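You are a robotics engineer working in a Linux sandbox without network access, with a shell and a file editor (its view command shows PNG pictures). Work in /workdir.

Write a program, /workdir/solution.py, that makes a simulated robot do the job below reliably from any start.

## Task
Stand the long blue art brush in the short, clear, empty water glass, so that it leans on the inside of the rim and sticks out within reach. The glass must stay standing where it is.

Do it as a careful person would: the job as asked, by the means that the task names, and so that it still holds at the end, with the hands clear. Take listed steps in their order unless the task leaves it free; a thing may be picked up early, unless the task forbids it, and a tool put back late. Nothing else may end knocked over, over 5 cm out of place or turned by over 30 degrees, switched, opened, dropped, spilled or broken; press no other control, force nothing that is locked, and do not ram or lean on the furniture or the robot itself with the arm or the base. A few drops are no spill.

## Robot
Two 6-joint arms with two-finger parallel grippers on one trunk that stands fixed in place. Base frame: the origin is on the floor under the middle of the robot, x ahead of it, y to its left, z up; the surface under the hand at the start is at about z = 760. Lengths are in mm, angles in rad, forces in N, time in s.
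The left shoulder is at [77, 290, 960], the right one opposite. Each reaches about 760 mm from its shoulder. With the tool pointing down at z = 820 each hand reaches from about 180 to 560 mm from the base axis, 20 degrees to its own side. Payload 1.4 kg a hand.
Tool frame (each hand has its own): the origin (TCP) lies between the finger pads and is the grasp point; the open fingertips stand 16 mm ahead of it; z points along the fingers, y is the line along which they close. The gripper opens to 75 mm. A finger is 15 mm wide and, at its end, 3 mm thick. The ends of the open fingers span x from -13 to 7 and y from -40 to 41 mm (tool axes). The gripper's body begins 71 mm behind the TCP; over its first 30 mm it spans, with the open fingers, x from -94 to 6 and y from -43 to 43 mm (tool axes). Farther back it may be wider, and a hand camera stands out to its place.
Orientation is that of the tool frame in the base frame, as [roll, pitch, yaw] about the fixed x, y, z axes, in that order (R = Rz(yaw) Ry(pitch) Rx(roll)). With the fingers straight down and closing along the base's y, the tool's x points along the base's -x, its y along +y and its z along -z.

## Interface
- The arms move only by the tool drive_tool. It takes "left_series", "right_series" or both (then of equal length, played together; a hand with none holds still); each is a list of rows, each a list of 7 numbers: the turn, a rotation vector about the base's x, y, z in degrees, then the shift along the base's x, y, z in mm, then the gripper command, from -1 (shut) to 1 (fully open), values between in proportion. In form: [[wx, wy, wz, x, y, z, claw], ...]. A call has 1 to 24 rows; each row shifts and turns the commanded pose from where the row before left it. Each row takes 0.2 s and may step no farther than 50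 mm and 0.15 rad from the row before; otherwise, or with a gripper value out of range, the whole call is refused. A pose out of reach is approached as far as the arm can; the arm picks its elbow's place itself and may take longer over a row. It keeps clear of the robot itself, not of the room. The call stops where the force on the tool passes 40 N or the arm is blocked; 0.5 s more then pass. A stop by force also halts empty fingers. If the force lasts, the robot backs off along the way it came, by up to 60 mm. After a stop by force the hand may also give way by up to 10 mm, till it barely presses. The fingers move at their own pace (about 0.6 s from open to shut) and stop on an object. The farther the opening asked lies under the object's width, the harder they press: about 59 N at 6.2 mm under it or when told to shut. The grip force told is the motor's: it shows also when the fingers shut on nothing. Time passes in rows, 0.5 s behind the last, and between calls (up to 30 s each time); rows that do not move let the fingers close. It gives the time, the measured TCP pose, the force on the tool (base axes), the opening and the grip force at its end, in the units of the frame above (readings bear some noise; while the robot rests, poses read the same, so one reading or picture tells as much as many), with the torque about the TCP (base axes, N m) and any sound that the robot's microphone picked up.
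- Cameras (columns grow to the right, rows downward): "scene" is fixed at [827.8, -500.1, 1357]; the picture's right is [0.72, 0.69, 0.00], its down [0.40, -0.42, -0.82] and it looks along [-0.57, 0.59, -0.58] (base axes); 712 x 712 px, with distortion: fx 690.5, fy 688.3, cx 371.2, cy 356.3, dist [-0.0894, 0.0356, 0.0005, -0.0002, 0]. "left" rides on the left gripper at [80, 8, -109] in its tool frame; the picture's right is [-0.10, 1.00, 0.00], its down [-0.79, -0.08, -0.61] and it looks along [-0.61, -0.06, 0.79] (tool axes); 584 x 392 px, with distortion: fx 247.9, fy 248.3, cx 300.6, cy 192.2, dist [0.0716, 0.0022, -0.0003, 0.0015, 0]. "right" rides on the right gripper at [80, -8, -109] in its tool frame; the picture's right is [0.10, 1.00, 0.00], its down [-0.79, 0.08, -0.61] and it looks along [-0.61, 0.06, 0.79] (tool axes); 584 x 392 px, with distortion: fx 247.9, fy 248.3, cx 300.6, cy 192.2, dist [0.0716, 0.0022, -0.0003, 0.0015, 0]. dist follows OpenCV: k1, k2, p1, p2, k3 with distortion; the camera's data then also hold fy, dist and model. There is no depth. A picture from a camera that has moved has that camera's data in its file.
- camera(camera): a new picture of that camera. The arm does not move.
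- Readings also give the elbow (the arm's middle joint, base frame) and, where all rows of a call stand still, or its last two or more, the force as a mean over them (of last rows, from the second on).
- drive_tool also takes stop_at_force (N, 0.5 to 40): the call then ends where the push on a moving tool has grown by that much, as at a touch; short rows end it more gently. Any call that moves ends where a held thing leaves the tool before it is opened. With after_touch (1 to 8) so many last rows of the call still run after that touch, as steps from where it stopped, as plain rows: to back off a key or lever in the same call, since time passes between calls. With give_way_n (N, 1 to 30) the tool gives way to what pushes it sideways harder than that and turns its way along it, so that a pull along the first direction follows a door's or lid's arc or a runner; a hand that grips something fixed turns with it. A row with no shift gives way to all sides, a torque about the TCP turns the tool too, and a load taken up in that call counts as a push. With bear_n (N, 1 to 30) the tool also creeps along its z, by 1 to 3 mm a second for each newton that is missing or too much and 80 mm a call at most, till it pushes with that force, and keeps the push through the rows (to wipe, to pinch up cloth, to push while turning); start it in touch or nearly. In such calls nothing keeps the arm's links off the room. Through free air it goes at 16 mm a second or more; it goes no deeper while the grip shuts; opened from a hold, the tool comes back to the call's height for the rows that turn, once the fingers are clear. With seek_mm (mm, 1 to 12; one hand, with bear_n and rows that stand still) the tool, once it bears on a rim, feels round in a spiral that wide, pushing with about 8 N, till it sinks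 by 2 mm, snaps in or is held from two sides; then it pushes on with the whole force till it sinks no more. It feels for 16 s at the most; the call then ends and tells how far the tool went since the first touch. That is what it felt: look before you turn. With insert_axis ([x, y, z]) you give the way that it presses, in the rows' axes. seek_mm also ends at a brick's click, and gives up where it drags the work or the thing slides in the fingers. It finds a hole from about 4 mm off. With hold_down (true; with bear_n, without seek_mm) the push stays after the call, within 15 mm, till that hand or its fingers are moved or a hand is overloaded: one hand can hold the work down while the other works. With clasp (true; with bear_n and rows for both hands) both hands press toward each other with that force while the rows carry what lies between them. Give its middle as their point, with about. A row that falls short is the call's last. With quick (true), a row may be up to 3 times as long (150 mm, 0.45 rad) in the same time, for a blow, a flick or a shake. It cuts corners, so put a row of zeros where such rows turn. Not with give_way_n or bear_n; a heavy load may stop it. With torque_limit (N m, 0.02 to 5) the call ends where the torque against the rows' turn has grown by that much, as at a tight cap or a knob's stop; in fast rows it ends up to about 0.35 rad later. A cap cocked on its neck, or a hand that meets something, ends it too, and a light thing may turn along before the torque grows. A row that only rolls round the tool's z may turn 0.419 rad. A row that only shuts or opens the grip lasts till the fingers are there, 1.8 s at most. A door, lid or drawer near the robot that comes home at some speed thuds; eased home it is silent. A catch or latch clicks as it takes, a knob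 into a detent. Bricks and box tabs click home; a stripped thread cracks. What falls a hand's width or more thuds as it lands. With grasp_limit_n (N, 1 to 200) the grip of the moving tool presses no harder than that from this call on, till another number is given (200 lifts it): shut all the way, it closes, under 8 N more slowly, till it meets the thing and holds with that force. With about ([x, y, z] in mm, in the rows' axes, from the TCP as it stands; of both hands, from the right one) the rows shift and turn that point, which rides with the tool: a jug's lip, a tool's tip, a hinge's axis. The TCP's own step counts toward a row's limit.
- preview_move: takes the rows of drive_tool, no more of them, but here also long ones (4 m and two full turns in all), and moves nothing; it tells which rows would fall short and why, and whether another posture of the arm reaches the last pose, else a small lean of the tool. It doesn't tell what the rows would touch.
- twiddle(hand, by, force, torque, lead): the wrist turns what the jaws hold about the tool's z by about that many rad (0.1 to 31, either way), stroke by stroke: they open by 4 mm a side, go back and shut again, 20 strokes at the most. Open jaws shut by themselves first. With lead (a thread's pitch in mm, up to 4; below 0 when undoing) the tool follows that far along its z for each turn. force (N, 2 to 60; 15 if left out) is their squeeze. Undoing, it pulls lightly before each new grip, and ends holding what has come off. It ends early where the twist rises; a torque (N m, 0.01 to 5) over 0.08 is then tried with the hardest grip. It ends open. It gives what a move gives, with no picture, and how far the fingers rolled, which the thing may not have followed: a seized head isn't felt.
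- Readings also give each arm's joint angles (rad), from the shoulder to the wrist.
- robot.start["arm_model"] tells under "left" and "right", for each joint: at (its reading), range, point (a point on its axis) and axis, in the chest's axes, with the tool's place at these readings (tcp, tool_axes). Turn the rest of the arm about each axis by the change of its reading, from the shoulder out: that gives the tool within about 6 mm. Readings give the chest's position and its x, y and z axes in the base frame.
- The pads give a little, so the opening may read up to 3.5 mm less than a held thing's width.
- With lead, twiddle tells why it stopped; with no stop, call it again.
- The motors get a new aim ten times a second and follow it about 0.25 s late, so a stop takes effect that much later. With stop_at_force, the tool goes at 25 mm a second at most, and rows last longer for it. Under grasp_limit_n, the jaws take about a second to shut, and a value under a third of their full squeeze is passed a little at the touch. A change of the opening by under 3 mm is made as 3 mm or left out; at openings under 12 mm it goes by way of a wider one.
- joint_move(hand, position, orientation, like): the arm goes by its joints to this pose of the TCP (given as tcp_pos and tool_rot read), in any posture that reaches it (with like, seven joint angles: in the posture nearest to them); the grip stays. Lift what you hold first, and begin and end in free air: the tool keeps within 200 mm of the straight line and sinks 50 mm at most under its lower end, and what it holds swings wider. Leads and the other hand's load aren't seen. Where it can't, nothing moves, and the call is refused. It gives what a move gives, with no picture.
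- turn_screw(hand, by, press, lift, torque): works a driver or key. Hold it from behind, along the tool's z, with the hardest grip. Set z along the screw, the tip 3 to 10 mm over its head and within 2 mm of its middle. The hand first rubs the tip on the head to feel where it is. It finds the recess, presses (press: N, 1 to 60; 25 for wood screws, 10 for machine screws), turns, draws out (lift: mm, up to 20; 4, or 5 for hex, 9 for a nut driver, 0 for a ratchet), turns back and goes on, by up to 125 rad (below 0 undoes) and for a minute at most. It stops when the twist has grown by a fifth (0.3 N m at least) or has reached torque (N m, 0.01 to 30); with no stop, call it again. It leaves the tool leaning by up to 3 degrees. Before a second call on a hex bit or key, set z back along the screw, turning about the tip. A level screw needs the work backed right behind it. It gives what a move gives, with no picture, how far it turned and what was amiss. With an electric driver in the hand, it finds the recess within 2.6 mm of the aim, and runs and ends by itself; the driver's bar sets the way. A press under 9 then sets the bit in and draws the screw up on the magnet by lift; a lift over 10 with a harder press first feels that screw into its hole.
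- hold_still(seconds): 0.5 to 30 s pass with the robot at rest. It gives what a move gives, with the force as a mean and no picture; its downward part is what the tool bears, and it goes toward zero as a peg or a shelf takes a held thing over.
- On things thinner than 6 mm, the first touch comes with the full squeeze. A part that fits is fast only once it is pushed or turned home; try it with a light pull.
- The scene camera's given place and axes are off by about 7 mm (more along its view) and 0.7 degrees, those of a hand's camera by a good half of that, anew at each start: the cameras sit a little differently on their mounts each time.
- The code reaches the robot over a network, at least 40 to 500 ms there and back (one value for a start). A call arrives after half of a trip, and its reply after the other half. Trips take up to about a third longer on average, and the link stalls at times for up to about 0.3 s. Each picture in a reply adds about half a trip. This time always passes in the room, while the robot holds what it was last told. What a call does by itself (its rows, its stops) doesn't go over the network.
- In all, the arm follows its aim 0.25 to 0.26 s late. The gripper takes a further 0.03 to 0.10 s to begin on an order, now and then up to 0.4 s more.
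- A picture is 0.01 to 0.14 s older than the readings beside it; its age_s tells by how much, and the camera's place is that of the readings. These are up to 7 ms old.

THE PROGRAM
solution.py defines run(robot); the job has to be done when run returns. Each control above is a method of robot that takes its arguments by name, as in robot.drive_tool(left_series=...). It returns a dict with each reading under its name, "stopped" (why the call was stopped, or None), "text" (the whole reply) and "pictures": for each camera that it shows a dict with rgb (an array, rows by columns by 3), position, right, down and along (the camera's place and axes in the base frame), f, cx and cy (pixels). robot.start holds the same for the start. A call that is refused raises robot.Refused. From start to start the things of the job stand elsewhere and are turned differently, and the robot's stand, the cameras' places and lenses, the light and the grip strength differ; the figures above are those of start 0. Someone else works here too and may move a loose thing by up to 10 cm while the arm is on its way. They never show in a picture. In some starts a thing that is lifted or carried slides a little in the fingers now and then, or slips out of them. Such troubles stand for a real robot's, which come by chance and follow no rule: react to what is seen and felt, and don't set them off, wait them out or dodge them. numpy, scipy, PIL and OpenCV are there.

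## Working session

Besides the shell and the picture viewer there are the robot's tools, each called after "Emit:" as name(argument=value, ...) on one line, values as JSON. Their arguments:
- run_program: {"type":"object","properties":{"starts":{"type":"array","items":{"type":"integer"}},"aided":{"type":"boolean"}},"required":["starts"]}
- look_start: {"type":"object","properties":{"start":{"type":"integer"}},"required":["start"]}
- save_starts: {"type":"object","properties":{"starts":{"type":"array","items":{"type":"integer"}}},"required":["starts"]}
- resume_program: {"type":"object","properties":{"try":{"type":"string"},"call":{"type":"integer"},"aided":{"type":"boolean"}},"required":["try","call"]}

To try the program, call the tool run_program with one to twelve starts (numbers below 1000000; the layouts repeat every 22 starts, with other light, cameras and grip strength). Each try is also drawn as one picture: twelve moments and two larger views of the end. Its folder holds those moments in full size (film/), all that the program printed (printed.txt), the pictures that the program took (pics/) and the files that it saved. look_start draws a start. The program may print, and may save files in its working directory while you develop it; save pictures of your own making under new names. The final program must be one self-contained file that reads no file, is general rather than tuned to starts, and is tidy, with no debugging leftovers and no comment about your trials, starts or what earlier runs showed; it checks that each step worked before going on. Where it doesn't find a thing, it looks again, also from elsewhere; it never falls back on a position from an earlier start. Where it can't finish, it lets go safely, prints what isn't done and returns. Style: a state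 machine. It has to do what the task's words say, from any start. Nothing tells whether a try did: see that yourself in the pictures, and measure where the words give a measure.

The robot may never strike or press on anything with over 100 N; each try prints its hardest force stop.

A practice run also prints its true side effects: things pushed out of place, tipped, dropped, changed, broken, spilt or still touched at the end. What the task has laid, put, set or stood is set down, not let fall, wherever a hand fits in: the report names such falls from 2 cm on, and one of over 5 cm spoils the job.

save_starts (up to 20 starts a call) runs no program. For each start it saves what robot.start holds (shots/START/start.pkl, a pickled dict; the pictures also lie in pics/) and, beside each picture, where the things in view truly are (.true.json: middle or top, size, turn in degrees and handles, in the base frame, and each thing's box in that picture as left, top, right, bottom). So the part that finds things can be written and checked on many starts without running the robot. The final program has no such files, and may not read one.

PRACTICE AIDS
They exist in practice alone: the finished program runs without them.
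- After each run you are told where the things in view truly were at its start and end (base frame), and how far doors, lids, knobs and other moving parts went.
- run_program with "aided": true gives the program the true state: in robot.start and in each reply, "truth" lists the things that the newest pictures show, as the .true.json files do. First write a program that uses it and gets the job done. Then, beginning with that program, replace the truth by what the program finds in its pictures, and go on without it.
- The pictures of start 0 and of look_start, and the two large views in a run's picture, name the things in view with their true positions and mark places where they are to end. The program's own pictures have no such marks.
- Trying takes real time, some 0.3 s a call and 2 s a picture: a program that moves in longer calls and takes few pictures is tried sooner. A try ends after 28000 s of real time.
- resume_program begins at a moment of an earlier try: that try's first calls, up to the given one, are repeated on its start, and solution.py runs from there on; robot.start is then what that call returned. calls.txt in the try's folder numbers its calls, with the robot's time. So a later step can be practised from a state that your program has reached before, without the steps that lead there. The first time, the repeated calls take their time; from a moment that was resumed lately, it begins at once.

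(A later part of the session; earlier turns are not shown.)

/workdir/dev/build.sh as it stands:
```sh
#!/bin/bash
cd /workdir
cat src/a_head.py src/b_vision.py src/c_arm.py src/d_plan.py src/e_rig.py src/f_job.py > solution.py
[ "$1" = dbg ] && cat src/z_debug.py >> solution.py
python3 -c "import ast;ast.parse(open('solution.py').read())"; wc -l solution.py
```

Emit:
run_program(starts=[38,9,53], aided=true)

```text
start 38: the program ran to its end; ended at 327 s after 205 calls; force stops 0; side effects: none; picture: runs/023_start38/film.png
truly, at the start (base frame, mm): art brush middle [588.0, 154.0, 765.0], turned 99.0 degrees; water jar top [367.0, -29.0, 769.0], turned 27.0 degrees; brush water glass middle [367.0, -29.0, 815.0], turned 27.0 degrees; pink dye pad lid middle [483.0, -280.0, 778.0], turned -111.0 degrees; pink dye ink pad middle [483.0, -280.0, 773.0], turned -111.0 degrees; yellow blending tool middle [357.0, -364.0, 796.0], turned -135.0 degrees; coral dye pad lid middle [468.0, -318.0, 778.0], turned -111.0 degrees; coral dye ink pad middle [468.0, -318.0, 773.0], turned -111.0 degrees; pink blending tool middle [407.0, -414.0, 796.0], turned -135.0 degrees; orange card flap middle [608.0, -219.0, 768.0], turned to -0.0 degrees (shut 0.0, open 178.0); wooden stamp middle [269.0, -417.0, 772.0], turned -127.0 degrees; wooden stamp middle [325.0, -452.0, 772.0], turned -141.0 degrees; orange greeting card middle [629.0, -258.0, 767.0], turned -156.0 degrees; yellow pigment pad lid middle [567.0, -380.0, 815.0], turned -164.0 degrees; yellow pigment ink pad middle [567.0, -380.0, 809.0], turned -164.0 degrees; red pigment pad lid middle [569.0, -379.0, 797.0], turned -159.0 degrees
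truly, at the end (base frame, mm): art brush middle [342.0, -21.0, 869.0], turned 159.0 degrees; water jar top [367.0, -29.0, 769.0], turned 27.0 degrees; pink dye pad lid middle [483.0, -280.0, 778.0], turned -111.0 degrees; pink dye ink pad middle [483.0, -280.0, 773.0], turned -111.0 degrees; brush water glass middle [367.0, -29.0, 815.0], turned 27.0 degrees; coral dye pad lid middle [468.0, -318.0, 778.0], turned -111.0 degrees; coral dye ink pad middle [468.0, -318.0, 773.0], turned -111.0 degrees; orange card flap middle [608.0, -219.0, 768.0], turned to -0.0 degrees (shut 0.0, open 178.0); yellow pigment pad lid middle [567.0, -380.0, 815.0], turned -164.0 degrees; yellow blending tool middle [357.0, -364.0, 796.0], turned -135.0 degrees; yellow pigment ink pad middle [567.0, -380.0, 809.0], turned -164.0 degrees; orange greeting card middle [629.0, -258.0, 767.0], turned -156.0 degrees; red pigment pad lid middle [569.0, -379.0, 797.0], turned -159.0 degrees; red pigment ink pad middle [569.0, -379.0, 791.0], turned -159.0 degrees; green pigment pad lid middle [569.0, -375.0, 779.0], turned -157.0 degrees; pink blending tool middle [407.0, -414.0, 796.0], turned -135.0 degrees
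truly, parts that move: orange card flap turns from 0 (shut) to 178 (open) degrees: -0 at the start, -0 to -0 on the way, -0 at the end; leaf folder flap turns from 0 (shut) to 178 (open) degrees: -0 at the start, -0 to -0 on the way, -0 at the end; flower folder flap turns from 0 (shut) to 178 (open) degrees: -0 at the start, -0 to -0 on the way, -0 at the end; dragonfly greeting card front turns from 0 (shut) to 178 (open) degrees: -0 at the start, -0 to -0 on the way, -0 at the end; peach card blank front turns from 0 (shut) to 178 (open) degrees: 2.4 at the start, 2.4 to 2.4 on the way, 2.4 at the end
out [582.5 162. ] 99 d 540
out [605.  168.8] 110 d 560
out [621.3 175.4] 116 d 575
out [636.6 185.6] 124 d 588
IN [40. 38.  0.] step_back
out [627.9 184.9] 149 d 579
out [626.8 185.5] 149 d 578
out [627.6 185. ] 149 d 579
out [627.2 185.2] 149 d 579
IN [30. 25.  2.] step_back
out [614.1 173.5] 159 d 568
out [613.5 173.6] 159 d 568
out [613.5 173.6] 159 d 568
out [613.5 173.6] 159 d 568
survey
plan
post_lookout
approach
descend
pinch
carry
aim
insert
release
verify
finish
Done: the brush stands in the glass and leans on the rim.

start 9: the program ran to its end; ended at 409 s after 238 calls; force stops 0; side effects: none; picture: runs/023_start9/film.png
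truly, at the start (base frame, mm): art brush middle [622.0, 113.0, 765.0], turned 86.0 degrees; water jar top [429.0, -40.0, 769.0], turned -139.0 degrees; brush water glass middle [429.0, -40.0, 815.0], turned -139.0 degrees; pink dye pad lid middle [447.0, -315.0, 778.0], turned -111.0 degrees; pink dye ink pad middle [447.0, -315.0, 773.0], turned -111.0 degrees; yellow blending tool middle [322.0, -400.0, 796.0], turned -135.0 degrees; coral dye pad lid middle [433.0, -354.0, 778.0], turned -111.0 degrees; coral dye ink pad middle [433.0, -354.0, 773.0], turned -111.0 degrees; orange card flap middle [573.0, -255.0, 768.0], turned to -0.0 degrees (shut 0.0, open 178.0); pink blending tool middle [371.0, -449.0, 796.0], turned -135.0 degrees; wooden stamp middle [233.0, -453.0, 772.0], turned -127.0 degrees
truly, at the end (base frame, mm): art brush middle [403.0, -47.0, 869.0], turned -167.0 degrees; water jar top [429.0, -40.0, 769.0], turned -139.0 degrees; orange card flap middle [573.0, -255.0, 768.0], turned to -0.0 degrees (shut 0.0, open 178.0); orange greeting card middle [593.0, -293.0, 767.0], turned -156.0 degrees; brush water glass middle [429.0, -40.0, 815.0], turned -139.0 degrees; glass craft mat middle [666.0, -246.0, 763.0], turned -135.0 degrees; dragonfly greeting card front middle [704.0, -210.0, 771.0], turned to -0.0 degrees (shut 0.0, open 178.0); dragonfly greeting card middle [704.0, -210.0, 769.0], turned -130.0 degrees; pink dye pad lid middle [447.0, -315.0, 778.0], turned -111.0 degrees; pink dye ink pad middle [447.0, -315.0, 773.0], turned -111.0 degrees; pale pink greeting card front middle [665.0, -320.0, 771.0], turned to -0.0 degrees (shut 0.0, open 178.0); coral dye pad lid middle [433.0, -354.0, 778.0], turned -111.0 degrees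; coral dye ink pad middle [433.0, -354.0, 773.0], turned -111.0 degrees; flower folder flap middle [809.0, -95.0, 774.0], turned to -0.0 degrees (shut 0.0, open 178.0); flower embossing folder middle [809.0, -95.0, 772.0], turned -113.0 degrees; leaf folder flap middle [810.0, -48.0, 769.0], turned to -0.0 degrees (shut 0.0, open 178.0)
truly, parts that move: orange card flap turns from 0 (shut) to 178 (open) degrees: -0 at the start, -0 to -0 on the way, -0 at the end; leaf folder flap turns from 0 (shut) to 178 (open) degrees: -0 at the start, -0 to -0 on the way, -0 at the end; flower folder flap turns from 0 (shut) to 178 (open) degrees: -0 at the start, -0 to -0 on the way, -0 at the end; peach card blank front turns from 0 (shut) to 178 (open) degrees: 2.4 at the start, 2.4 to 2.4 on the way, 2.4 at the end; dragonfly greeting card front turns from 0 (shut) to 178 (open) degrees: -0 at the start, -0 to -0 on the way, -0 at the end; pale pink greeting card front turns from 0 (shut) to 178 (open) degrees: -0 at the start, -0 to -0 on the way, -0 at the end
out [625.2 108. ] 86 d 597
out [644.9 106.1] 83 d 616
IN [40. 38. -8.] step_back
out [606.6 103.9] 92 d 581
out [628.7 103.8] 90 d 602
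out [660.5 104. ] 85 d 632
out [674.1 102.3] 78 d 645
IN [ 40.  38. -16.] step_back
out [637.1 102.9] 78 d 610
out [654.8  99.7] 80 d 628
survey
plan
approach
descend
slide
step_back
survey
plan
post_lookout
approach
descend
pinch
carry
aim
insert
release
verify
finish
Done: the brush stands in the glass and leans on the rim.

start 53: the program ran to its end; ended at 378 s after 237 calls; force stops 0; side effects: none; picture: runs/023_start53/film.png
truly, at the start (base frame, mm): art brush middle [622.0, 113.0, 765.0], turned 86.0 degrees; water jar top [429.0, -40.0, 769.0], turned -139.0 degrees; brush water glass middle [429.0, -40.0, 815.0], turned -139.0 degrees; pink dye pad lid middle [447.0, -315.0, 778.0], turned -111.0 degrees; pink dye ink pad middle [447.0, -315.0, 773.0], turned -111.0 degrees; coral dye pad lid middle [433.0, -353.0, 778.0], turned -111.0 degrees; coral dye ink pad middle [433.0, -353.0, 773.0], turned -111.0 degrees; yellow blending tool middle [322.0, -399.0, 796.0], turned -135.0 degrees; orange card flap middle [573.0, -255.0, 768.0], turned to -0.0 degrees (shut 0.0, open 178.0); pink blending tool middle [371.0, -449.0, 796.0], turned -135.0 degrees; orange greeting card middle [593.0, -293.0, 767.0], turned -156.0 degrees; yellow pigment pad lid middle [531.0, -415.0, 815.0], turned -164.0 degrees; yellow pigment ink pad middle [531.0, -415.0, 809.0], turned -164.0 degrees; red pigment pad lid middle [533.0, -414.0, 797.0], turned -159.0 degrees; red pigment ink pad middle [533.0, -414.0, 791.0], turned -159.0 degrees; green pigment pad lid middle [534.0, -411.0, 779.0], turned -157.0 degrees
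truly, at the end (base frame, mm): art brush middle [420.0, -15.0, 870.0], turned 127.0 degrees; water jar top [429.0, -40.0, 769.0], turned -139.0 degrees; orange card flap middle [573.0, -255.0, 768.0], turned to -0.0 degrees (shut 0.0, open 178.0); brush water glass middle [429.0, -40.0, 815.0], turned -139.0 degrees; glass craft mat middle [666.0, -246.0, 763.0], turned -135.0 degrees; dragonfly greeting card front middle [704.0, -210.0, 771.0], turned to -0.0 degrees (shut 0.0, open 178.0); pale pink greeting card front middle [665.0, -319.0, 771.0], turned to -0.0 degrees (shut 0.0, open 178.0); dragonfly greeting card middle [704.0, -210.0, 769.0], turned -130.0 degrees; flower folder flap middle [809.0, -95.0, 774.0], turned to -0.0 degrees (shut 0.0, open 178.0); flower embossing folder middle [809.0, -95.0, 772.0], turned -113.0 degrees; leaf folder flap middle [810.0, -48.0, 769.0], turned to -0.0 degrees (shut 0.0, open 178.0); leaf embossing folder middle [810.0, -48.0, 767.0], turned -104.0 degrees; flower folder sleeve middle [838.0, -108.0, 773.0], turned -113.0 degrees; leaf folder sleeve middle [841.0, -55.0, 768.0], turned -104.0 degrees
truly, parts that move: orange card flap turns from 0 (shut) to 178 (open) degrees: -0 at the start, -0 to -0 on the way, -0 at the end; leaf folder flap turns from 0 (shut) to 178 (open) degrees: -0 at the start, -0 to -0 on the way, -0 at the end; flower folder flap turns from 0 (shut) to 178 (open) degrees: -0 at the start, -0 to -0 on the way, -0 at the end; dragonfly greeting card front turns from 0 (shut) to 178 (open) degrees: -0 at the start, -0 to -0 on the way, -0 at the end; peach card blank front turns from 0 (shut) to 178 (open) degrees: 2.4 at the start, 2.4 to 2.4 on the way, 2.4 at the end; pale pink greeting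 card front turns from 0 (shut) to 178 (open) degrees: -0 at the start, -0 to -0 on the way, -0 at the end
out [625.1 101.3] 87 d 599
out [653.2 100.6] 86 d 626
IN [ 40.  38. -10.] step_back
out [611.1  92.9] 95 d 589
out [637.1  94.1] 92 d 613
out [654.7  96.6] 87 d 629
IN [ 40.  38. -10.] step_back
out [613.5  88. ] 91 d 593
out [641.2  88. ] 88 d 619
out [663.   89.9] 80 d 639
survey
plan
approach
descend
slide
step_back
survey
plan
post_lookout
approach
descend
pinch
carry
aim
insert
release
verify
finish
Done: the brush stands in the glass and leans on the rim.
```

```bash
cd /workdir; grep -h -A4 "short" runs/023_*/debug.txt | grep "rows" | cut -c1-260; python3 dev/margins.py 023; dev/build.sh; awk 'length>120{print FILENAME": "FNR}' solution.py; python3 -m pyflakes solution.py 2>&1 | head
```

```text
   #108 left rows 4 t 169.8 p [616.9 185.3 783.8] lag [19.8  2.1 13.3] tw 0.074 st 106 F [2.2, -1.6, 0.1] w 23.8  ["left hand out of reach, approached as far as the arm can: row 1 (row 1: the arm can't take that pose from this posture; short by 0.0 mm and 0.07
   #109 left rows 4 t 171.5 p [616.7 185.2 783.7] lag [19.6  2.  13.2] tw 0.004 st 121 F [3.3, -0.8, 0.1] w 33.8  
   #110 left rows 4 t 173.3 p [588.3 191.6 835.5] lag [ 0.2  0.7 -5.4] tw 0.012 st 123 F [5.5, -0.7, -3.1] w 33.8  
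   9 ['lHb20/0/-26', 'lHa0/0/18'] w 19.8 slide 1.7 pin [0.8, -7.6, 15.1] lat 2.7 dz -0.1 room 15.6 foot 770.0 lag 6.6 cov ['0.86', '1.0'] mis 1.6 []
  38 ['lHb20/0/0'] w 7.5 slide 2.5 pin [6.6, -1.0, 5.9] lat 0.9 dz -1.2 room 13.5 foot 770.0 lag 4.8 cov ['0.86', '0.83'] mis 1.4 ['reach@']
  53 ['lHb20/0/-28', 'lHb20/0/-18'] w 20.1 slide 1.5 pin [0.0, -1.8, 18.1] lat 1.7 dz -1.2 room 15.4 foot 772.0 lag 10.7 cov ['0.86', '0.78'] mis 1.4 []
1596 solution.py
python3.13: No module named pyflakes
```

Emit:
run_program(starts=[300,301,302,303,304,305,306,307,308,309,310], aided=false)

```text
start 300: the program ran to its end; ended at 90 s after 62 calls; force stops 0; side effects: none; picture: runs/024_start300/film.png
truly, at the start (base frame, mm): art brush middle [501.0, 159.0, 765.0], turned 79.0 degrees; water jar top [373.0, -13.0, 769.0], turned -125.0 degrees; brush water glass middle [373.0, -13.0, 815.0], turned -125.0 degrees; yellow blending tool middle [393.0, -329.0, 796.0], turned -135.0 degrees; pink dye pad lid middle [518.0, -245.0, 778.0], turned -111.0 degrees; pink dye ink pad middle [518.0, -245.0, 773.0], turned -111.0 degrees; coral dye pad lid middle [504.0, -283.0, 778.0], turned -111.0 degrees; wooden stamp middle [304.0, -382.0, 772.0], turned -127.0 degrees; coral dye ink pad middle [504.0, -283.0, 773.0], turned -111.0 degrees; pink blending tool middle [442.0, -378.0, 796.0], turned -135.0 degrees; wooden stamp middle [361.0, -417.0, 772.0], turned -141.0 degrees; orange card flap middle [643.0, -184.0, 768.0], turned to -0.0 degrees (shut 0.0, open 178.0); white blending tool middle [494.0, -426.0, 796.0], turned -135.0 degrees
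truly, at the end (base frame, mm): art brush middle [354.0, 8.0, 868.0], turned 142.0 degrees; water jar top [373.0, -13.0, 769.0], turned -125.0 degrees; pink dye pad lid middle [518.0, -245.0, 778.0], turned -111.0 degrees; coral dye pad lid middle [504.0, -283.0, 778.0], turned -111.0 degrees; brush water glass middle [373.0, -13.0, 815.0], turned -125.0 degrees; pink dye ink pad middle [518.0, -245.0, 773.0], turned -111.0 degrees; orange card flap middle [643.0, -184.0, 768.0], turned to -0.0 degrees (shut 0.0, open 178.0); orange greeting card middle [664.0, -222.0, 767.0], turned -156.0 degrees; pink mousse lid middle [671.0, -400.0, 799.0], turned -133.0 degrees; pink mousse jar middle [671.0, -400.0, 784.0], turned -133.0 degrees; pale pink greeting card front middle [736.0, -249.0, 771.0], turned to -0.0 degrees (shut 0.0, open 178.0); pale pink greeting card middle [735.0, -249.0, 770.0], turned -149.0 degrees; glass craft mat middle [737.0, -175.0, 763.0], turned -135.0 degrees; dragonfly greeting card front middle [775.0, -139.0, 771.0], turned to -0.0 degrees (shut 0.0, open 178.0); dragonfly greeting card middle [775.0, -140.0, 769.0], turned -130.0 degrees
truly, parts that move: orange card flap turns from 0 (shut) to 178 (open) degrees: -0 at the start, -0 to -0 on the way, -0 at the end; pale pink greeting card front turns from 0 (shut) to 178 (open) degrees: -0 at the start, -0 to -0 on the way, -0 at the end; dragonfly greeting card front turns from 0 (shut) to 178 (open) degrees: -0 at the start, -0 to -0 on the way, -0 at the end; leaf folder flap turns from 0 (shut) to 178 (open) degrees: -0 at the start, -0 to -0 on the way, -0 at the end; flower folder flap turns from 0 (shut) to 178 (open) degrees: -0 at the start, -0 to -0 on the way, -0 at the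 end
survey
plan
post_lookout
approach
descend
  the brush is not under the hand
step_back
survey
plan
post_lookout
approach
descend
pinch
carry
aim
insert
release
verify
finish
Done: the brush stands in the glass and leans on the rim.

start 301: the program ran to its end; ended at 341 s after 299 calls; force stops 0; side effects: none; picture: runs/024_start301/film.png
truly, at the start (base frame, mm): art brush middle [532.0, 144.0, 765.0], turned -13.0 degrees; water jar top [422.0, -37.0, 769.0], turned 78.0 degrees; brush water glass middle [422.0, -37.0, 815.0], turned 78.0 degrees; yellow blending tool middle [357.0, -364.0, 796.0], turned -135.0 degrees; pink dye pad lid middle [483.0, -280.0, 778.0], turned -111.0 degrees; pink dye ink pad middle [483.0, -280.0, 773.0], turned -111.0 degrees; coral dye pad lid middle [468.0, -318.0, 778.0], turned -111.0 degrees; coral dye ink pad middle [468.0, -318.0, 773.0], turned -111.0 degrees; wooden stamp middle [269.0, -417.0, 772.0], turned -127.0 degrees; pink blending tool middle [407.0, -414.0, 796.0], turned -135.0 degrees; wooden stamp middle [325.0, -453.0, 772.0], turned -141.0 degrees; orange card flap middle [608.0, -219.0, 768.0], turned to -0.0 degrees (shut 0.0, open 178.0)
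truly, at the end (base frame, mm): art brush middle [529.0, 143.0, 765.0], turned -14.0 degrees; water jar top [422.0, -37.0, 769.0], turned 78.0 degrees; yellow blending tool middle [357.0, -364.0, 796.0], turned -135.0 degrees; wooden stamp middle [269.0, -417.0, 772.0], turned -127.0 degrees; pink blending tool middle [407.0, -414.0, 796.0], turned -135.0 degrees; wooden stamp middle [325.0, -453.0, 772.0], turned -141.0 degrees; coral dye pad lid middle [468.0, -318.0, 778.0], turned -111.0 degrees; brush water glass middle [422.0, -37.0, 815.0], turned 78.0 degrees; coral dye ink pad middle [468.0, -318.0, 773.0], turned -111.0 degrees; pink dye pad lid middle [483.0, -280.0, 778.0], turned -111.0 degrees; white blending tool middle [458.0, -461.0, 796.0], turned -135.0 degrees; pink dye ink pad middle [483.0, -280.0, 773.0], turned -111.0 degrees; cream card panel middle [219.0, -552.0, 760.0], turned -132.0 degrees; punch lever middle [431.0, -558.0, 807.0], turned to -0.0 degrees (shut 0.0, open 15.0); yellow pigment pad lid middle [567.0, -380.0, 815.0], turned -164.0 degrees; yellow pigment ink pad middle [567.0, -380.0, 809.0], turned -164.0 degrees
truly, parts that move: orange card flap turns from 0 (shut) to 178 (open) degrees: -0 at the start, -0 to -0 on the way, -0 at the end; pale pink greeting card front turns from 0 (shut) to 178 (open) degrees: -0 at the start, -0 to -0 on the way, -0 at the end; dragonfly greeting card front turns from 0 (shut) to 178 (open) degrees: -0 at the start, -0 to -0 on the way, -0 at the end; punch lever turns from 0 (shut) to 15 (open) degrees: -0 at the start, -0 to -0 on the way, -0 at the end
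survey
plan
post_lookout
approach
descend
pinch
carry
aim
  the glass has moved
replan
  the brush can't be put into the glass as it is held
put_back
step_back
survey
plan
post_lookout
  the free hand found no place from which it sees the glass
make_room
survey
plan
post_lookout
  the free hand found no place from which it sees the glass
make_room
survey
plan
post_lookout
  the free hand found no place from which it sees the glass
make_room
survey
plan
post_lookout
  the free hand found no place from which it sees the glass
make_room
survey
plan
post_lookout
  the free hand found no place from which it sees the glass
make_room
survey
plan
post_lookout
  the free hand found no place from which it sees the glass
make_room
survey
plan
post_lookout
  the free hand found no place from which it sees the glass
make_room
survey
plan
post_lookout
  the free hand found no place from which it sees the glass
make_room
survey
plan
post_lookout
  the free hand found no place from which it sees the glass
make_room
survey
plan
post_lookout
  the free hand found no place from which it sees the glass
make_room
survey
plan
post_lookout
  the free hand found no place from which it sees the glass
make_room
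survey
plan
post_lookout
  the free hand found no place from which it sees the glass
make_room
survey
plan
post_lookout
  the free hand found no place from which it sees the glass
make_room
survey
plan
post_lookout
  the free hand found no place from which it sees the glass
make_room
survey
plan
post_lookout
  the free hand found no place from which it sees the glass
make_room
survey
plan
post_lookout
  the free hand found no place from which it sees the glass
make_room
survey
plan
post_lookout
  the free hand found no place from which it sees the glass
make_room
survey
plan
post_lookout
  the free hand found no place from which it sees the glass
make_room
survey
plan
post_lookout
  the free hand found no place from which it sees the glass
make_room
survey
plan
post_lookout
  the free hand found no place from which it sees the glass
Not done: the brush is not known to stand in the glass; the free hand found no place from which it sees the glass.

start 302: the program ran to its end; ended at 58 s after 41 calls; force stops 0; side effects: none; picture: runs/024_start302/film.png
truly, at the start (base frame, mm): art brush middle [588.0, 154.0, 765.0], turned 99.0 degrees; water jar top [367.0, -29.0, 769.0], turned 27.0 degrees; brush water glass middle [367.0, -29.0, 815.0], turned 27.0 degrees; yellow blending tool middle [357.0, -364.0, 796.0], turned -135.0 degrees; pink dye pad lid middle [483.0, -280.0, 778.0], turned -111.0 degrees; pink dye ink pad middle [483.0, -280.0, 773.0], turned -111.0 degrees; coral dye pad lid middle [468.0, -318.0, 778.0], turned -111.0 degrees; coral dye ink pad middle [468.0, -318.0, 773.0], turned -111.0 degrees; wooden stamp middle [269.0, -417.0, 772.0], turned -127.0 degrees; pink blending tool middle [407.0, -414.0, 796.0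], turned -135.0 degrees; wooden stamp middle [325.0, -452.0, 772.0], turned -141.0 degrees; orange card flap middle [608.0, -219.0, 768.0], turned to -0.0 degrees (shut 0.0, open 178.0)
truly, at the end (base frame, mm): art brush middle [350.0, -6.0, 869.0], turned 149.0 degrees; water jar top [367.0, -29.0, 769.0], turned 27.0 degrees; brush water glass middle [367.0, -29.0, 815.0], turned 27.0 degrees; pink dye pad lid middle [483.0, -280.0, 778.0], turned -111.0 degrees; pink dye ink pad middle [483.0, -280.0, 773.0], turned -111.0 degrees; coral dye pad lid middle [468.0, -318.0, 778.0], turned -111.0 degrees; orange card flap middle [608.0, -219.0, 768.0], turned to -0.0 degrees (shut 0.0, open 178.0); orange greeting card middle [629.0, -258.0, 767.0], turned -156.0 degrees; glass craft mat middle [702.0, -210.0, 763.0], turned -135.0 degrees; dragonfly greeting card front middle [739.0, -175.0, 771.0], turned to -0.0 degrees (shut 0.0, open 178.0); dragonfly greeting card middle [739.0, -175.0, 769.0], turned -130.0 degrees; wooden stamp middle [269.0, -417.0, 772.0], turned -127.0 degrees
truly, parts that move: orange card flap turns from 0 (shut) to 178 (open) degrees: -0 at the start, -0 to -0 on the way, -0 at the end; pale pink greeting card front turns from 0 (shut) to 178 (open) degrees: -0 at the start, -0 to -0 on the way, -0 at the end; dragonfly greeting card front turns from 0 (shut) to 178 (open) degrees: -0 at the start, -0 to -0 on the way, -0 at the end; leaf folder flap turns from 0 (shut) to 178 (open) degrees: -0 at the start, -0 to -0 on the way, -0 at the end; flower folder flap turns from 0 (shut) to 178 (open) degrees: -0 at the start, -0 to -0 on the way, -0 at the end
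survey
plan
post_lookout
approach
descend
pinch
carry
aim
insert
release
verify
finish
Done: the brush stands in the glass and leans on the rim.

start 303: the program ran to its end; ended at 75 s after 55 calls; force stops 0; side effects: none; picture: runs/024_start303/film.png
truly, at the start (base frame, mm): art brush middle [465.0, 101.0, 765.0], turned -18.0 degrees; water jar top [395.0, 8.0, 769.0], turned 151.0 degrees; brush water glass middle [395.0, 8.0, 815.0], turned 151.0 degrees; pink dye pad lid middle [447.0, -245.0, 778.0], turned -111.0 degrees; pink dye ink pad middle [447.0, -245.0, 773.0], turned -111.0 degrees; coral dye pad lid middle [433.0, -283.0, 778.0], turned -111.0 degrees; coral dye ink pad middle [433.0, -283.0, 773.0], turned -111.0 degrees; yellow blending tool middle [322.0, -329.0, 796.0], turned -135.0 degrees; orange card flap middle [573.0, -184.0, 768.0], turned to -0.0 degrees (shut 0.0, open 178.0); pink blending tool middle [371.0, -378.0, 796.0], turned -135.0 degrees; orange greeting card middle [593.0, -222.0, 767.0], turned -156.0 degrees; yellow pigment pad lid middle [531.0, -345.0, 815.0], turned -164.0 degrees; yellow pigment ink pad middle [531.0, -345.0, 809.0], turned -164.0 degrees; red pigment pad lid middle [533.0, -343.0, 797.0], turned -159.0 degrees; red pigment ink pad middle [533.0, -343.0, 791.0], turned -159.0 degrees; green pigment pad lid middle [534.0, -340.0, 779.0], turned -157.0 degrees
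truly, at the end (base frame, mm): art brush middle [373.0, 22.0, 868.0], turned -24.0 degrees; water jar top [395.0, 8.0, 769.0], turned 151.0 degrees; brush water glass middle [395.0, 8.0, 815.0], turned 151.0 degrees; pink dye pad lid middle [447.0, -245.0, 778.0], turned -111.0 degrees; pink dye ink pad middle [447.0, -245.0, 773.0], turned -111.0 degrees; coral dye pad lid middle [433.0, -283.0, 778.0], turned -111.0 degrees; yellow blending tool middle [322.0, -329.0, 796.0], turned -135.0 degrees; pink blending tool middle [371.0, -378.0, 796.0], turned -135.0 degrees; orange card flap middle [573.0, -184.0, 768.0], turned to -0.0 degrees (shut 0.0, open 178.0); yellow pigment pad lid middle [531.0, -345.0, 815.0], turned -164.0 degrees; yellow pigment ink pad middle [531.0, -345.0, 809.0], turned -164.0 degrees; red pigment pad lid middle [533.0, -343.0, 797.0], turned -159.0 degrees; wooden stamp middle [233.0, -382.0, 772.0], turned -127.0 degrees; red pigment ink pad middle [533.0, -343.0, 791.0], turned -159.0 degrees; orange greeting card middle [593.0, -222.0, 767.0], turned -156.0 degrees; green pigment pad lid middle [534.0, -340.0, 779.0], turned -157.0 degrees
truly, parts that move: orange card flap turns from 0 (shut) to 178 (open) degrees: -0 at the start, -0 to -0 on the way, -0 at the end; dragonfly greeting card front turns from 0 (shut) to 178 (open) degrees: -0 at the start, -0 to -0 on the way, -0 at the end; pale pink greeting card front turns from 0 (shut) to 178 (open) degrees: -0 at the start, -0 to -0 on the way, -0 at the end; flower folder flap turns from 0 (shut) to 178 (open) degrees: -0 at the start, -0 to -0 on the way, -0 at the end; leaf folder flap turns from 0 (shut) to 178 (open) degrees: -0 at the start, -0 to -0 on the way, -0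 at the end
survey
plan
post_lookout
approach
  the brush is not where it was
survey
plan
post_lookout
approach
descend
pinch
carry
aim
insert
release
verify
finish
Done: the brush stands in the glass and leans on the rim.

start 304: the program ran to its end; ended at 68 s after 41 calls; force stops 0; side effects: none; picture: runs/024_start304/film.png
truly, at the start (base frame, mm): art brush middle [559.0, 128.0, 765.0], turned 1.0 degrees; water jar top [375.0, -1.0, 769.0], turned -121.0 degrees; brush water glass middle [375.0, -1.0, 815.0], turned -121.0 degrees; pink dye pad lid middle [447.0, -245.0, 778.0], turned -111.0 degrees; pink dye ink pad middle [447.0, -245.0, 773.0], turned -111.0 degrees; yellow blending tool middle [322.0, -329.0, 796.0], turned -135.0 degrees; coral dye pad lid middle [433.0, -283.0, 778.0], turned -111.0 degrees; coral dye ink pad middle [433.0, -283.0, 773.0], turned -111.0 degrees; pink blending tool middle [371.0, -378.0, 796.0], turned -135.0 degrees; wooden stamp middle [233.0, -382.0, 772.0], turned -127.0 degrees; orange card flap middle [573.0, -184.0, 768.0], turned to -0.0 degrees (shut 0.0, open 178.0); wooden stamp middle [290.0, -417.0, 772.0], turned -141.0 degrees; yellow pigment pad lid middle [531.0, -345.0, 815.0], turned -164.0 degrees; orange greeting card middle [593.0, -222.0, 767.0], turned -156.0 degrees; yellow pigment ink pad middle [531.0, -345.0, 809.0], turned -164.0 degrees; red pigment pad lid middle [533.0, -343.0, 797.0], turned -159.0 degrees
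truly, at the end (base frame, mm): art brush middle [349.0, 8.0, 868.0], turned -19.0 degrees; water jar top [375.0, -1.0, 769.0], turned -121.0 degrees; pink dye pad lid middle [447.0, -245.0, 778.0], turned -111.0 degrees; pink dye ink pad middle [447.0, -245.0, 773.0], turned -111.0 degrees; orange card flap middle [573.0, -184.0, 768.0], turned to -0.0 degrees (shut 0.0, open 178.0); coral dye pad lid middle [433.0, -283.0, 778.0], turned -111.0 degrees; orange greeting card middle [593.0, -222.0, 767.0], turned -156.0 degrees; brush water glass middle [375.0, -1.0, 815.0], turned -121.0 degrees; glass craft mat middle [666.0, -175.0, 763.0], turned -135.0 degrees; yellow blending tool middle [322.0, -329.0, 796.0], turned -135.0 degrees; pale pink greeting card front middle [665.0, -249.0, 771.0], turned to -0.0 degrees (shut 0.0, open 178.0); dragonfly greeting card front middle [704.0, -140.0, 771.0], turned to -0.0 degrees (shut 0.0, open 178.0); dragonfly greeting card middle [704.0, -140.0, 769.0], turned -130.0 degrees; wooden stamp middle [290.0, -417.0, 772.0], turned -141.0 degrees; wooden stamp middle [233.0, -382.0, 772.0], turned -127.0 degrees; flower folder flap middle [809.0, -24.0, 774.0], turned to -0.0 degrees (shut 0.0, open 178.0)
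truly, parts that move: orange card flap turns from 0 (shut) to 178 (open) degrees: -0 at the start, -0 to -0 on the way, -0 at the end; pale pink greeting card front turns from 0 (shut) to 178 (open) degrees: -0 at the start, -0 to -0 on the way, -0 at the end; dragonfly greeting card front turns from 0 (shut) to 178 (open) degrees: -0 at the start, -0 to -0 on the way, -0 at the end; leaf folder flap turns from 0 (shut) to 178 (open) degrees: -0 at the start, -0 to -0 on the way, -0 at the end; flower folder flap turns from 0 (shut) to 178 (open) degrees: -0 at the start, -0 to -0 on the way, -0 at the end
survey
plan
post_lookout
approach
descend
pinch
carry
aim
insert
release
verify
finish
Done: the brush stands in the glass and leans on the rim.

start 305: the program ran to its end; ended at 60 s after 42 calls; force stops 0; side effects: none; picture: runs/024_start305/film.png
truly, at the start (base frame, mm): art brush middle [485.0, 182.0, 765.0], turned -121.0 degrees; water jar top [436.0, 8.0, 769.0], turned 47.0 degrees; brush water glass middle [436.0, 8.0, 815.0], turned 47.0 degrees; yellow blending tool middle [357.0, -364.0, 796.0], turned -135.0 degrees; pink dye pad lid middle [483.0, -280.0, 778.0], turned -111.0 degrees; pink dye ink pad middle [483.0, -280.0, 773.0], turned -111.0 degrees; coral dye pad lid middle [468.0, -318.0, 778.0], turned -111.0 degrees; coral dye ink pad middle [468.0, -318.0, 773.0], turned -111.0 degrees; wooden stamp middle [269.0, -417.0, 772.0], turned -127.0 degrees; pink blending tool middle [407.0, -414.0, 796.0], turned -135.0 degrees; orange card flap middle [608.0, -219.0, 768.0], turned to -0.0 degrees (shut 0.0, open 178.0); wooden stamp middle [325.0, -453.0, 772.0], turned -141.0 degrees
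truly, at the end (base frame, mm): art brush middle [422.0, -14.0, 869.0], turned 54.0 degrees; water jar top [436.0, 8.0, 769.0], turned 47.0 degrees; brush water glass middle [436.0, 8.0, 815.0], turned 47.0 degrees; yellow blending tool middle [357.0, -364.0, 796.0], turned -135.0 degrees; pink dye pad lid middle [483.0, -280.0, 778.0], turned -111.0 degrees; pink dye ink pad middle [483.0, -280.0, 773.0], turned -111.0 degrees; coral dye pad lid middle [468.0, -318.0, 778.0], turned -111.0 degrees; coral dye ink pad middle [468.0, -318.0, 773.0], turned -111.0 degrees; wooden stamp middle [269.0, -417.0, 772.0], turned -127.0 degrees; pink blending tool middle [407.0, -414.0, 796.0], turned -135.0 degrees; wooden stamp middle [325.0, -453.0, 772.0], turned -141.0 degrees; orange card flap middle [608.0, -219.0, 768.0], turned to -0.0 degrees (shut 0.0, open 178.0); green pigment ink pad middle [569.0, -375.0, 773.0], turned -157.0 degrees; orange greeting card middle [629.0, -258.0, 767.0], turned -156.0 degrees
truly, parts that move: orange card flap turns from 0 (shut) to 178 (open) degrees: -0 at the start, -0 to -0 on the way, -0 at the end; leaf folder flap turns from 0 (shut) to 178 (open) degrees: -0 at the start, -0 to -0 on the way, -0 at the end; flower folder flap turns from 0 (shut) to 178 (open) degrees: -0 at the start, -0 to -0 on the way, -0 at the end; dragonfly greeting card front turns from 0 (shut) to 178 (open) degrees: -0 at the start, -0 to -0 on the way, -0 at the end
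survey
plan
post_lookout
approach
descend
pinch
carry
aim
insert
release
verify
finish
Done: the brush stands in the glass and leans on the rim.

start 306: the program ran to its end; ended at 78 s after 61 calls; force stops 0; side effects: none; picture: runs/024_start306/film.png
truly, at the start (base frame, mm): art brush middle [563.0, 140.0, 765.0], turned -81.0 degrees; water jar top [431.0, -9.0, 769.0], turned 28.0 degrees; brush water glass middle [431.0, -9.0, 815.0], turned 28.0 degrees; yellow blending tool middle [392.0, -329.0, 796.0], turned -135.0 degrees; pink dye pad lid middle [518.0, -245.0, 778.0], turned -111.0 degrees; pink dye ink pad middle [518.0, -245.0, 773.0], turned -111.0 degrees; coral dye pad lid middle [503.0, -283.0, 778.0], turned -111.0 degrees; wooden stamp middle [304.0, -382.0, 772.0], turned -127.0 degrees; coral dye ink pad middle [503.0, -283.0, 773.0], turned -111.0 degrees; pink blending tool middle [442.0, -378.0, 796.0], turned -135.0 degrees; wooden stamp middle [361.0, -417.0, 772.0], turned -141.0 degrees; orange card flap middle [643.0, -184.0, 768.0], turned to -0.0 degrees (shut 0.0, open 178.0)
truly, at the end (base frame, mm): art brush middle [406.0, 2.0, 868.0], turned -23.0 degrees; water jar top [431.0, -9.0, 769.0], turned 28.0 degrees; brush water glass middle [431.0, -9.0, 815.0], turned 28.0 degrees; yellow blending tool middle [392.0, -329.0, 796.0], turned -135.0 degrees; pink dye pad lid middle [518.0, -245.0, 778.0], turned -111.0 degrees; pink dye ink pad middle [518.0, -245.0, 773.0], turned -111.0 degrees; wooden stamp middle [304.0, -382.0, 772.0], turned -127.0 degrees; coral dye pad lid middle [503.0, -283.0, 778.0], turned -111.0 degrees
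truly, parts that move: orange card flap turns from 0 (shut) to 178 (open) degrees: -0 at the start, -0 to -0 on the way, -0 at the end; leaf folder flap turns from 0 (shut) to 178 (open) degrees: -0 at the start, -0 to -0 on the way, -0 at the end; flower folder flap turns from 0 (shut) to 178 (open) degrees: -0 at the start, -0 to -0 on the way, -0 at the end; dragonfly greeting card front turns from 0 (shut) to 178 (open) degrees: -0 at the start, -0 to -0 on the way, -0 at the end
survey
plan
post_lookout
approach
descend
pinch
  a move was halted (stopped in row 8 (left hand): the held thing left the tool; the commanded pose is now the measured one)
recover
  the brush is not in the fingers
step_back
survey
plan
post_lookout
approach
descend
pinch
carry
aim
insert
release
verify
finish
Done: the brush stands in the glass and leans on the rim.

start 307: the program ran to its end; ended at 74 s after 53 calls; force stops 0; side effects: none; picture: runs/024_start307/film.png
truly, at the start (base frame, mm): art brush middle [544.0, 208.0, 765.0], turned -165.0 degrees; water jar top [366.0, -68.0, 769.0], turned -6.0 degrees; brush water glass middle [366.0, -68.0, 815.0], turned -6.0 degrees; pink dye pad lid middle [483.0, -280.0, 778.0], turned -111.0 degrees; pink dye ink pad middle [483.0, -280.0, 773.0], turned -111.0 degrees; yellow blending tool middle [357.0, -364.0, 796.0], turned -135.0 degrees; coral dye pad lid middle [468.0, -318.0, 778.0], turned -111.0 degrees; coral dye ink pad middle [468.0, -318.0, 773.0], turned -111.0 degrees; wooden stamp middle [269.0, -417.0, 772.0], turned -127.0 degrees; pink blending tool middle [407.0, -414.0, 796.0], turned -135.0 degrees; orange card flap middle [608.0, -219.0, 768.0], turned to -0.0 degrees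 (shut 0.0, open 178.0); wooden stamp middle [325.0, -452.0, 772.0], turned -141.0 degrees
truly, at the end (base frame, mm): art brush middle [358.0, -42.0, 870.0], turned 128.0 degrees; water jar top [366.0, -68.0, 769.0], turned -6.0 degrees; pink dye pad lid middle [483.0, -280.0, 778.0], turned -111.0 degrees; coral dye pad lid middle [468.0, -318.0, 778.0], turned -111.0 degrees; pink dye ink pad middle [483.0, -280.0, 773.0], turned -111.0 degrees; coral dye ink pad middle [468.0, -318.0, 773.0], turned -111.0 degrees; brush water glass middle [366.0, -68.0, 815.0], turned -6.0 degrees; orange card flap middle [608.0, -219.0, 768.0], turned to -0.0 degrees (shut 0.0, open 178.0); orange greeting card middle [629.0, -258.0, 767.0], turned -156.0 degrees; pale pink greeting card front middle [700.0, -284.0, 771.0], turned to -0.0 degrees (shut 0.0, open 178.0); pale pink greeting card middle [700.0, -284.0, 770.0], turned -149.0 degrees; glass craft mat middle [702.0, -210.0, 763.0], turned -135.0 degrees; dragonfly greeting card front middle [739.0, -175.0, 771.0], turned to -0.0 degrees (shut 0.0, open 178.0); dragonfly greeting card middle [739.0, -175.0, 769.0], turned -130.0 degrees
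truly, parts that move: orange card flap turns from 0 (shut) to 178 (open) degrees: -0 at the start, -0 to -0 on the way, -0 at the end; pale pink greeting card front turns from 0 (shut) to 178 (open) degrees: -0 at the start, -0 to -0 on the way, -0 at the end; dragonfly greeting card front turns from 0 (shut) to 178 (open) degrees: -0 at the start, -0 to -0 on the way, -0 at the end; leaf folder flap turns from 0 (shut) to 178 (open) degrees: -0 at the start, -0 to -0 on the way, -0 at the end; flower folder flap turns from 0 (shut) to 178 (open) degrees: -0 at the start, -0 to -0 on the way, -0 at the end
survey
plan
post_lookout
approach
descend
  the brush is not under the hand
step_back
survey
plan
post_lookout
approach
descend
pinch
carry
aim
insert
release
verify
finish
Done: the brush stands in the glass and leans on the rim.

start 308: the program ran to its end; ended at 109 s after 76 calls; force stops 0; side effects: none; picture: runs/024_start308/film.png
truly, at the start (base frame, mm): art brush middle [565.0, 149.0, 765.0], turned -13.0 degrees; brush water glass middle [344.0, -184.0, 815.0], turned 98.0 degrees; pink dye pad lid middle [447.0, -315.0, 778.0], turned -111.0 degrees; pink dye ink pad middle [447.0, -315.0, 773.0], turned -111.0 degrees; coral dye pad lid middle [433.0, -353.0, 778.0], turned -111.0 degrees; yellow blending tool middle [322.0, -399.0, 796.0], turned -135.0 degrees; coral dye ink pad middle [433.0, -353.0, 773.0], turned -111.0 degrees; orange card flap middle [573.0, -255.0, 768.0], turned to -0.0 degrees (shut 0.0, open 178.0); pink blending tool middle [371.0, -449.0, 796.0], turned -135.0 degrees; wooden stamp middle [233.0, -453.0, 772.0], turned -127.0 degrees; orange greeting card middle [593.0, -293.0, 767.0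], turned -156.0 degrees; yellow pigment pad lid middle [531.0, -415.0, 815.0], turned -164.0 degrees; yellow pigment ink pad middle [531.0, -415.0, 809.0], turned -164.0 degrees; red pigment pad lid middle [533.0, -414.0, 797.0], turned -159.0 degrees; red pigment ink pad middle [533.0, -414.0, 791.0], turned -159.0 degrees; green pigment pad lid middle [534.0, -411.0, 779.0], turned -157.0 degrees
truly, at the end (base frame, mm): art brush middle [325.0, -167.0, 869.0], turned -41.0 degrees; water jar top [344.0, -184.0, 769.0], turned 98.0 degrees; yellow blending tool middle [322.0, -399.0, 796.0], turned -135.0 degrees; pink blending tool middle [371.0, -449.0, 796.0], turned -135.0 degrees; coral dye pad lid middle [433.0, -353.0, 778.0], turned -111.0 degrees; coral dye ink pad middle [433.0, -353.0, 773.0], turned -111.0 degrees; pink dye pad lid middle [447.0, -315.0, 778.0], turned -111.0 degrees; pink dye ink pad middle [447.0, -315.0, 773.0], turned -111.0 degrees; yellow pigment pad lid middle [531.0, -415.0, 815.0], turned -164.0 degrees; white blending tool middle [423.0, -496.0, 796.0], turned -135.0 degrees; yellow pigment ink pad middle [531.0, -415.0, 809.0], turned -164.0 degrees; red pigment pad lid middle [533.0, -414.0, 797.0], turned -159.0 degrees; brush water glass middle [344.0, -184.0, 815.0], turned 98.0 degrees; wooden stamp middle [290.0, -488.0, 772.0], turned -141.0 degrees; red pigment ink pad middle [533.0, -414.0, 791.0], turned -159.0 degrees; wooden stamp middle [233.0, -453.0, 772.0], turned -127.0 degrees
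truly, parts that move: orange card flap turns from 0 (shut) to 178 (open) degrees: -0 at the start, -0 to -0 on the way, -0 at the end
survey
plan
post_lookout
approach
descend
  the brush is not under the hand
step_back
survey
plan
post_lookout
approach
descend
pinch
carry
  a move was halted (stopped in row 7 (left hand): the held thing left the tool; the commanded pose is now the measured one)
recover
  the brush is not in the fingers
step_back
survey
plan
post_lookout
approach
descend
pinch
carry
aim
insert
release
verify
finish
Done: the brush stands in the glass and leans on the rim.

start 309: the program ran to its end; ended at 78 s after 48 calls; force stops 0; side effects: none; picture: runs/024_start309/film.png
truly, at the start (base frame, mm): art brush middle [493.0, 49.0, 765.0], turned 127.0 degrees; water jar top [409.0, -7.0, 769.0], turned -176.0 degrees; brush water glass middle [409.0, -7.0, 815.0], turned -176.0 degrees; yellow blending tool middle [357.0, -364.0, 796.0], turned -135.0 degrees; pink dye pad lid middle [483.0, -280.0, 778.0], turned -111.0 degrees; pink dye ink pad middle [483.0, -280.0, 773.0], turned -111.0 degrees; coral dye pad lid middle [468.0, -318.0, 778.0], turned -111.0 degrees; coral dye ink pad middle [468.0, -318.0, 773.0], turned -111.0 degrees; wooden stamp middle [269.0, -417.0, 772.0], turned -127.0 degrees; pink blending tool middle [407.0, -414.0, 796.0], turned -135.0 degrees; orange card flap middle [608.0, -219.0, 768.0], turned to -0.0 degrees (shut 0.0, open 178.0); wooden stamp middle [325.0, -452.0, 772.0], turned -141.0 degrees
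truly, at the end (base frame, mm): art brush middle [386.0, 6.0, 869.0], turned 157.0 degrees; water jar top [409.0, -7.0, 769.0], turned -176.0 degrees; brush water glass middle [409.0, -7.0, 815.0], turned -176.0 degrees; pink dye pad lid middle [483.0, -280.0, 778.0], turned -111.0 degrees; pink dye ink pad middle [483.0, -280.0, 773.0], turned -111.0 degrees; orange card flap middle [608.0, -219.0, 768.0], turned to -0.0 degrees (shut 0.0, open 178.0); coral dye pad lid middle [468.0, -318.0, 778.0], turned -111.0 degrees; orange greeting card middle [629.0, -258.0, 767.0], turned -156.0 degrees; glass craft mat middle [702.0, -210.0, 763.0], turned -135.0 degrees; pale pink greeting card front middle [700.0, -284.0, 771.0], turned to -0.0 degrees (shut 0.0, open 178.0); dragonfly greeting card front middle [739.0, -175.0, 771.0], turned to -0.0 degrees (shut 0.0, open 178.0); dragonfly greeting card middle [739.0, -175.0, 769.0], turned -130.0 degrees; wooden stamp middle [325.0, -452.0, 772.0], turned -141.0 degrees; wooden stamp middle [269.0, -417.0, 772.0], turned -127.0 degrees; flower folder flap middle [844.0, -60.0, 774.0], turned to -0.0 degrees (shut 0.0, open 178.0); flower embossing folder middle [844.0, -60.0, 772.0], turned -113.0 degrees
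truly, parts that move: orange card flap turns from 0 (shut) to 178 (open) degrees: -0 at the start, -0 to -0 on the way, -0 at the end; pale pink greeting card front turns from 0 (shut) to 178 (open) degrees: -0 at the start, -0 to -0 on the way, -0 at the end; dragonfly greeting card front turns from 0 (shut) to 178 (open) degrees: -0 at the start, -0 to -0 on the way, -0 at the end; leaf folder flap turns from 0 (shut) to 178 (open) degrees: -0 at the start, -0 to -0 on the way, -0 at the end; flower folder flap turns from 0 (shut) to 178 (open) degrees: -0 at the start, -0 to -0 on the way, -0 at the end
survey
plan
post_lookout
approach
descend
pinch
carry
aim
insert
release
verify
finish
Done: the brush stands in the glass and leans on the rim.

start 310: the program ran to its end; ended at 64 s after 43 calls; force stops 0; side effects: none; picture: runs/024_start310/film.png
truly, at the start (base frame, mm): art brush middle [540.0, 71.0, 765.0], turned -132.0 degrees; brush water glass middle [440.0, -148.0, 815.0], turned -110.0 degrees; yellow blending tool middle [392.0, -400.0, 796.0], turned -135.0 degrees; pink dye pad lid middle [518.0, -315.0, 778.0], turned -111.0 degrees; pink dye ink pad middle [518.0, -315.0, 773.0], turned -111.0 degrees; coral dye pad lid middle [503.0, -354.0, 778.0], turned -111.0 degrees; coral dye ink pad middle [503.0, -354.0, 773.0], turned -111.0 degrees; wooden stamp middle [304.0, -453.0, 772.0], turned -127.0 degrees; pink blending tool middle [442.0, -449.0, 796.0], turned -135.0 degrees; wooden stamp middle [361.0, -488.0, 772.0], turned -141.0 degrees; orange card flap middle [643.0, -255.0, 768.0], turned to -0.0 degrees (shut 0.0, open 178.0); yellow pigment pad lid middle [602.0, -416.0, 815.0], turned -164.0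 degrees
truly, at the end (base frame, mm): art brush middle [413.0, -144.0, 868.0], turned 177.0 degrees; water jar top [440.0, -148.0, 769.0], turned -110.0 degrees; brush water glass middle [440.0, -148.0, 815.0], turned -110.0 degrees; yellow blending tool middle [392.0, -400.0, 796.0], turned -135.0 degrees; pink dye pad lid middle [518.0, -315.0, 778.0], turned -111.0 degrees; pink dye ink pad middle [518.0, -315.0, 773.0], turned -111.0 degrees; coral dye pad lid middle [503.0, -354.0, 778.0], turned -111.0 degrees; coral dye ink pad middle [503.0, -354.0, 773.0], turned -111.0 degrees; pink blending tool middle [442.0, -449.0, 796.0], turned -135.0 degrees; wooden stamp middle [361.0, -488.0, 772.0], turned -141.0 degrees; orange card flap middle [643.0, -255.0, 768.0], turned to -0.0 degrees (shut 0.0, open 178.0); white blending tool middle [494.0, -496.0, 796.0], turned -135.0 degrees
truly, parts that move: orange card flap turns from 0 (shut) to 178 (open) degrees: -0 at the start, -0 to -0 on the way, -0 at the end; dragonfly greeting card front turns from 0 (shut) to 178 (open) degrees: -0 at the start, -0 to -0 on the way, -0 at the end; leaf folder flap turns from 0 (shut) to 178 (open) degrees: -0 at the start, -0 to -0 on the way, -0 at the end; flower folder flap turns from 0 (shut) to 178 (open) degrees: -0 at the start, -0 to -0 on the way, -0 at the end
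survey
plan
post_lookout
approach
descend
pinch
carry
aim
insert
release
verify
finish
Done: the brush stands in the glass and leans on the rim.
```

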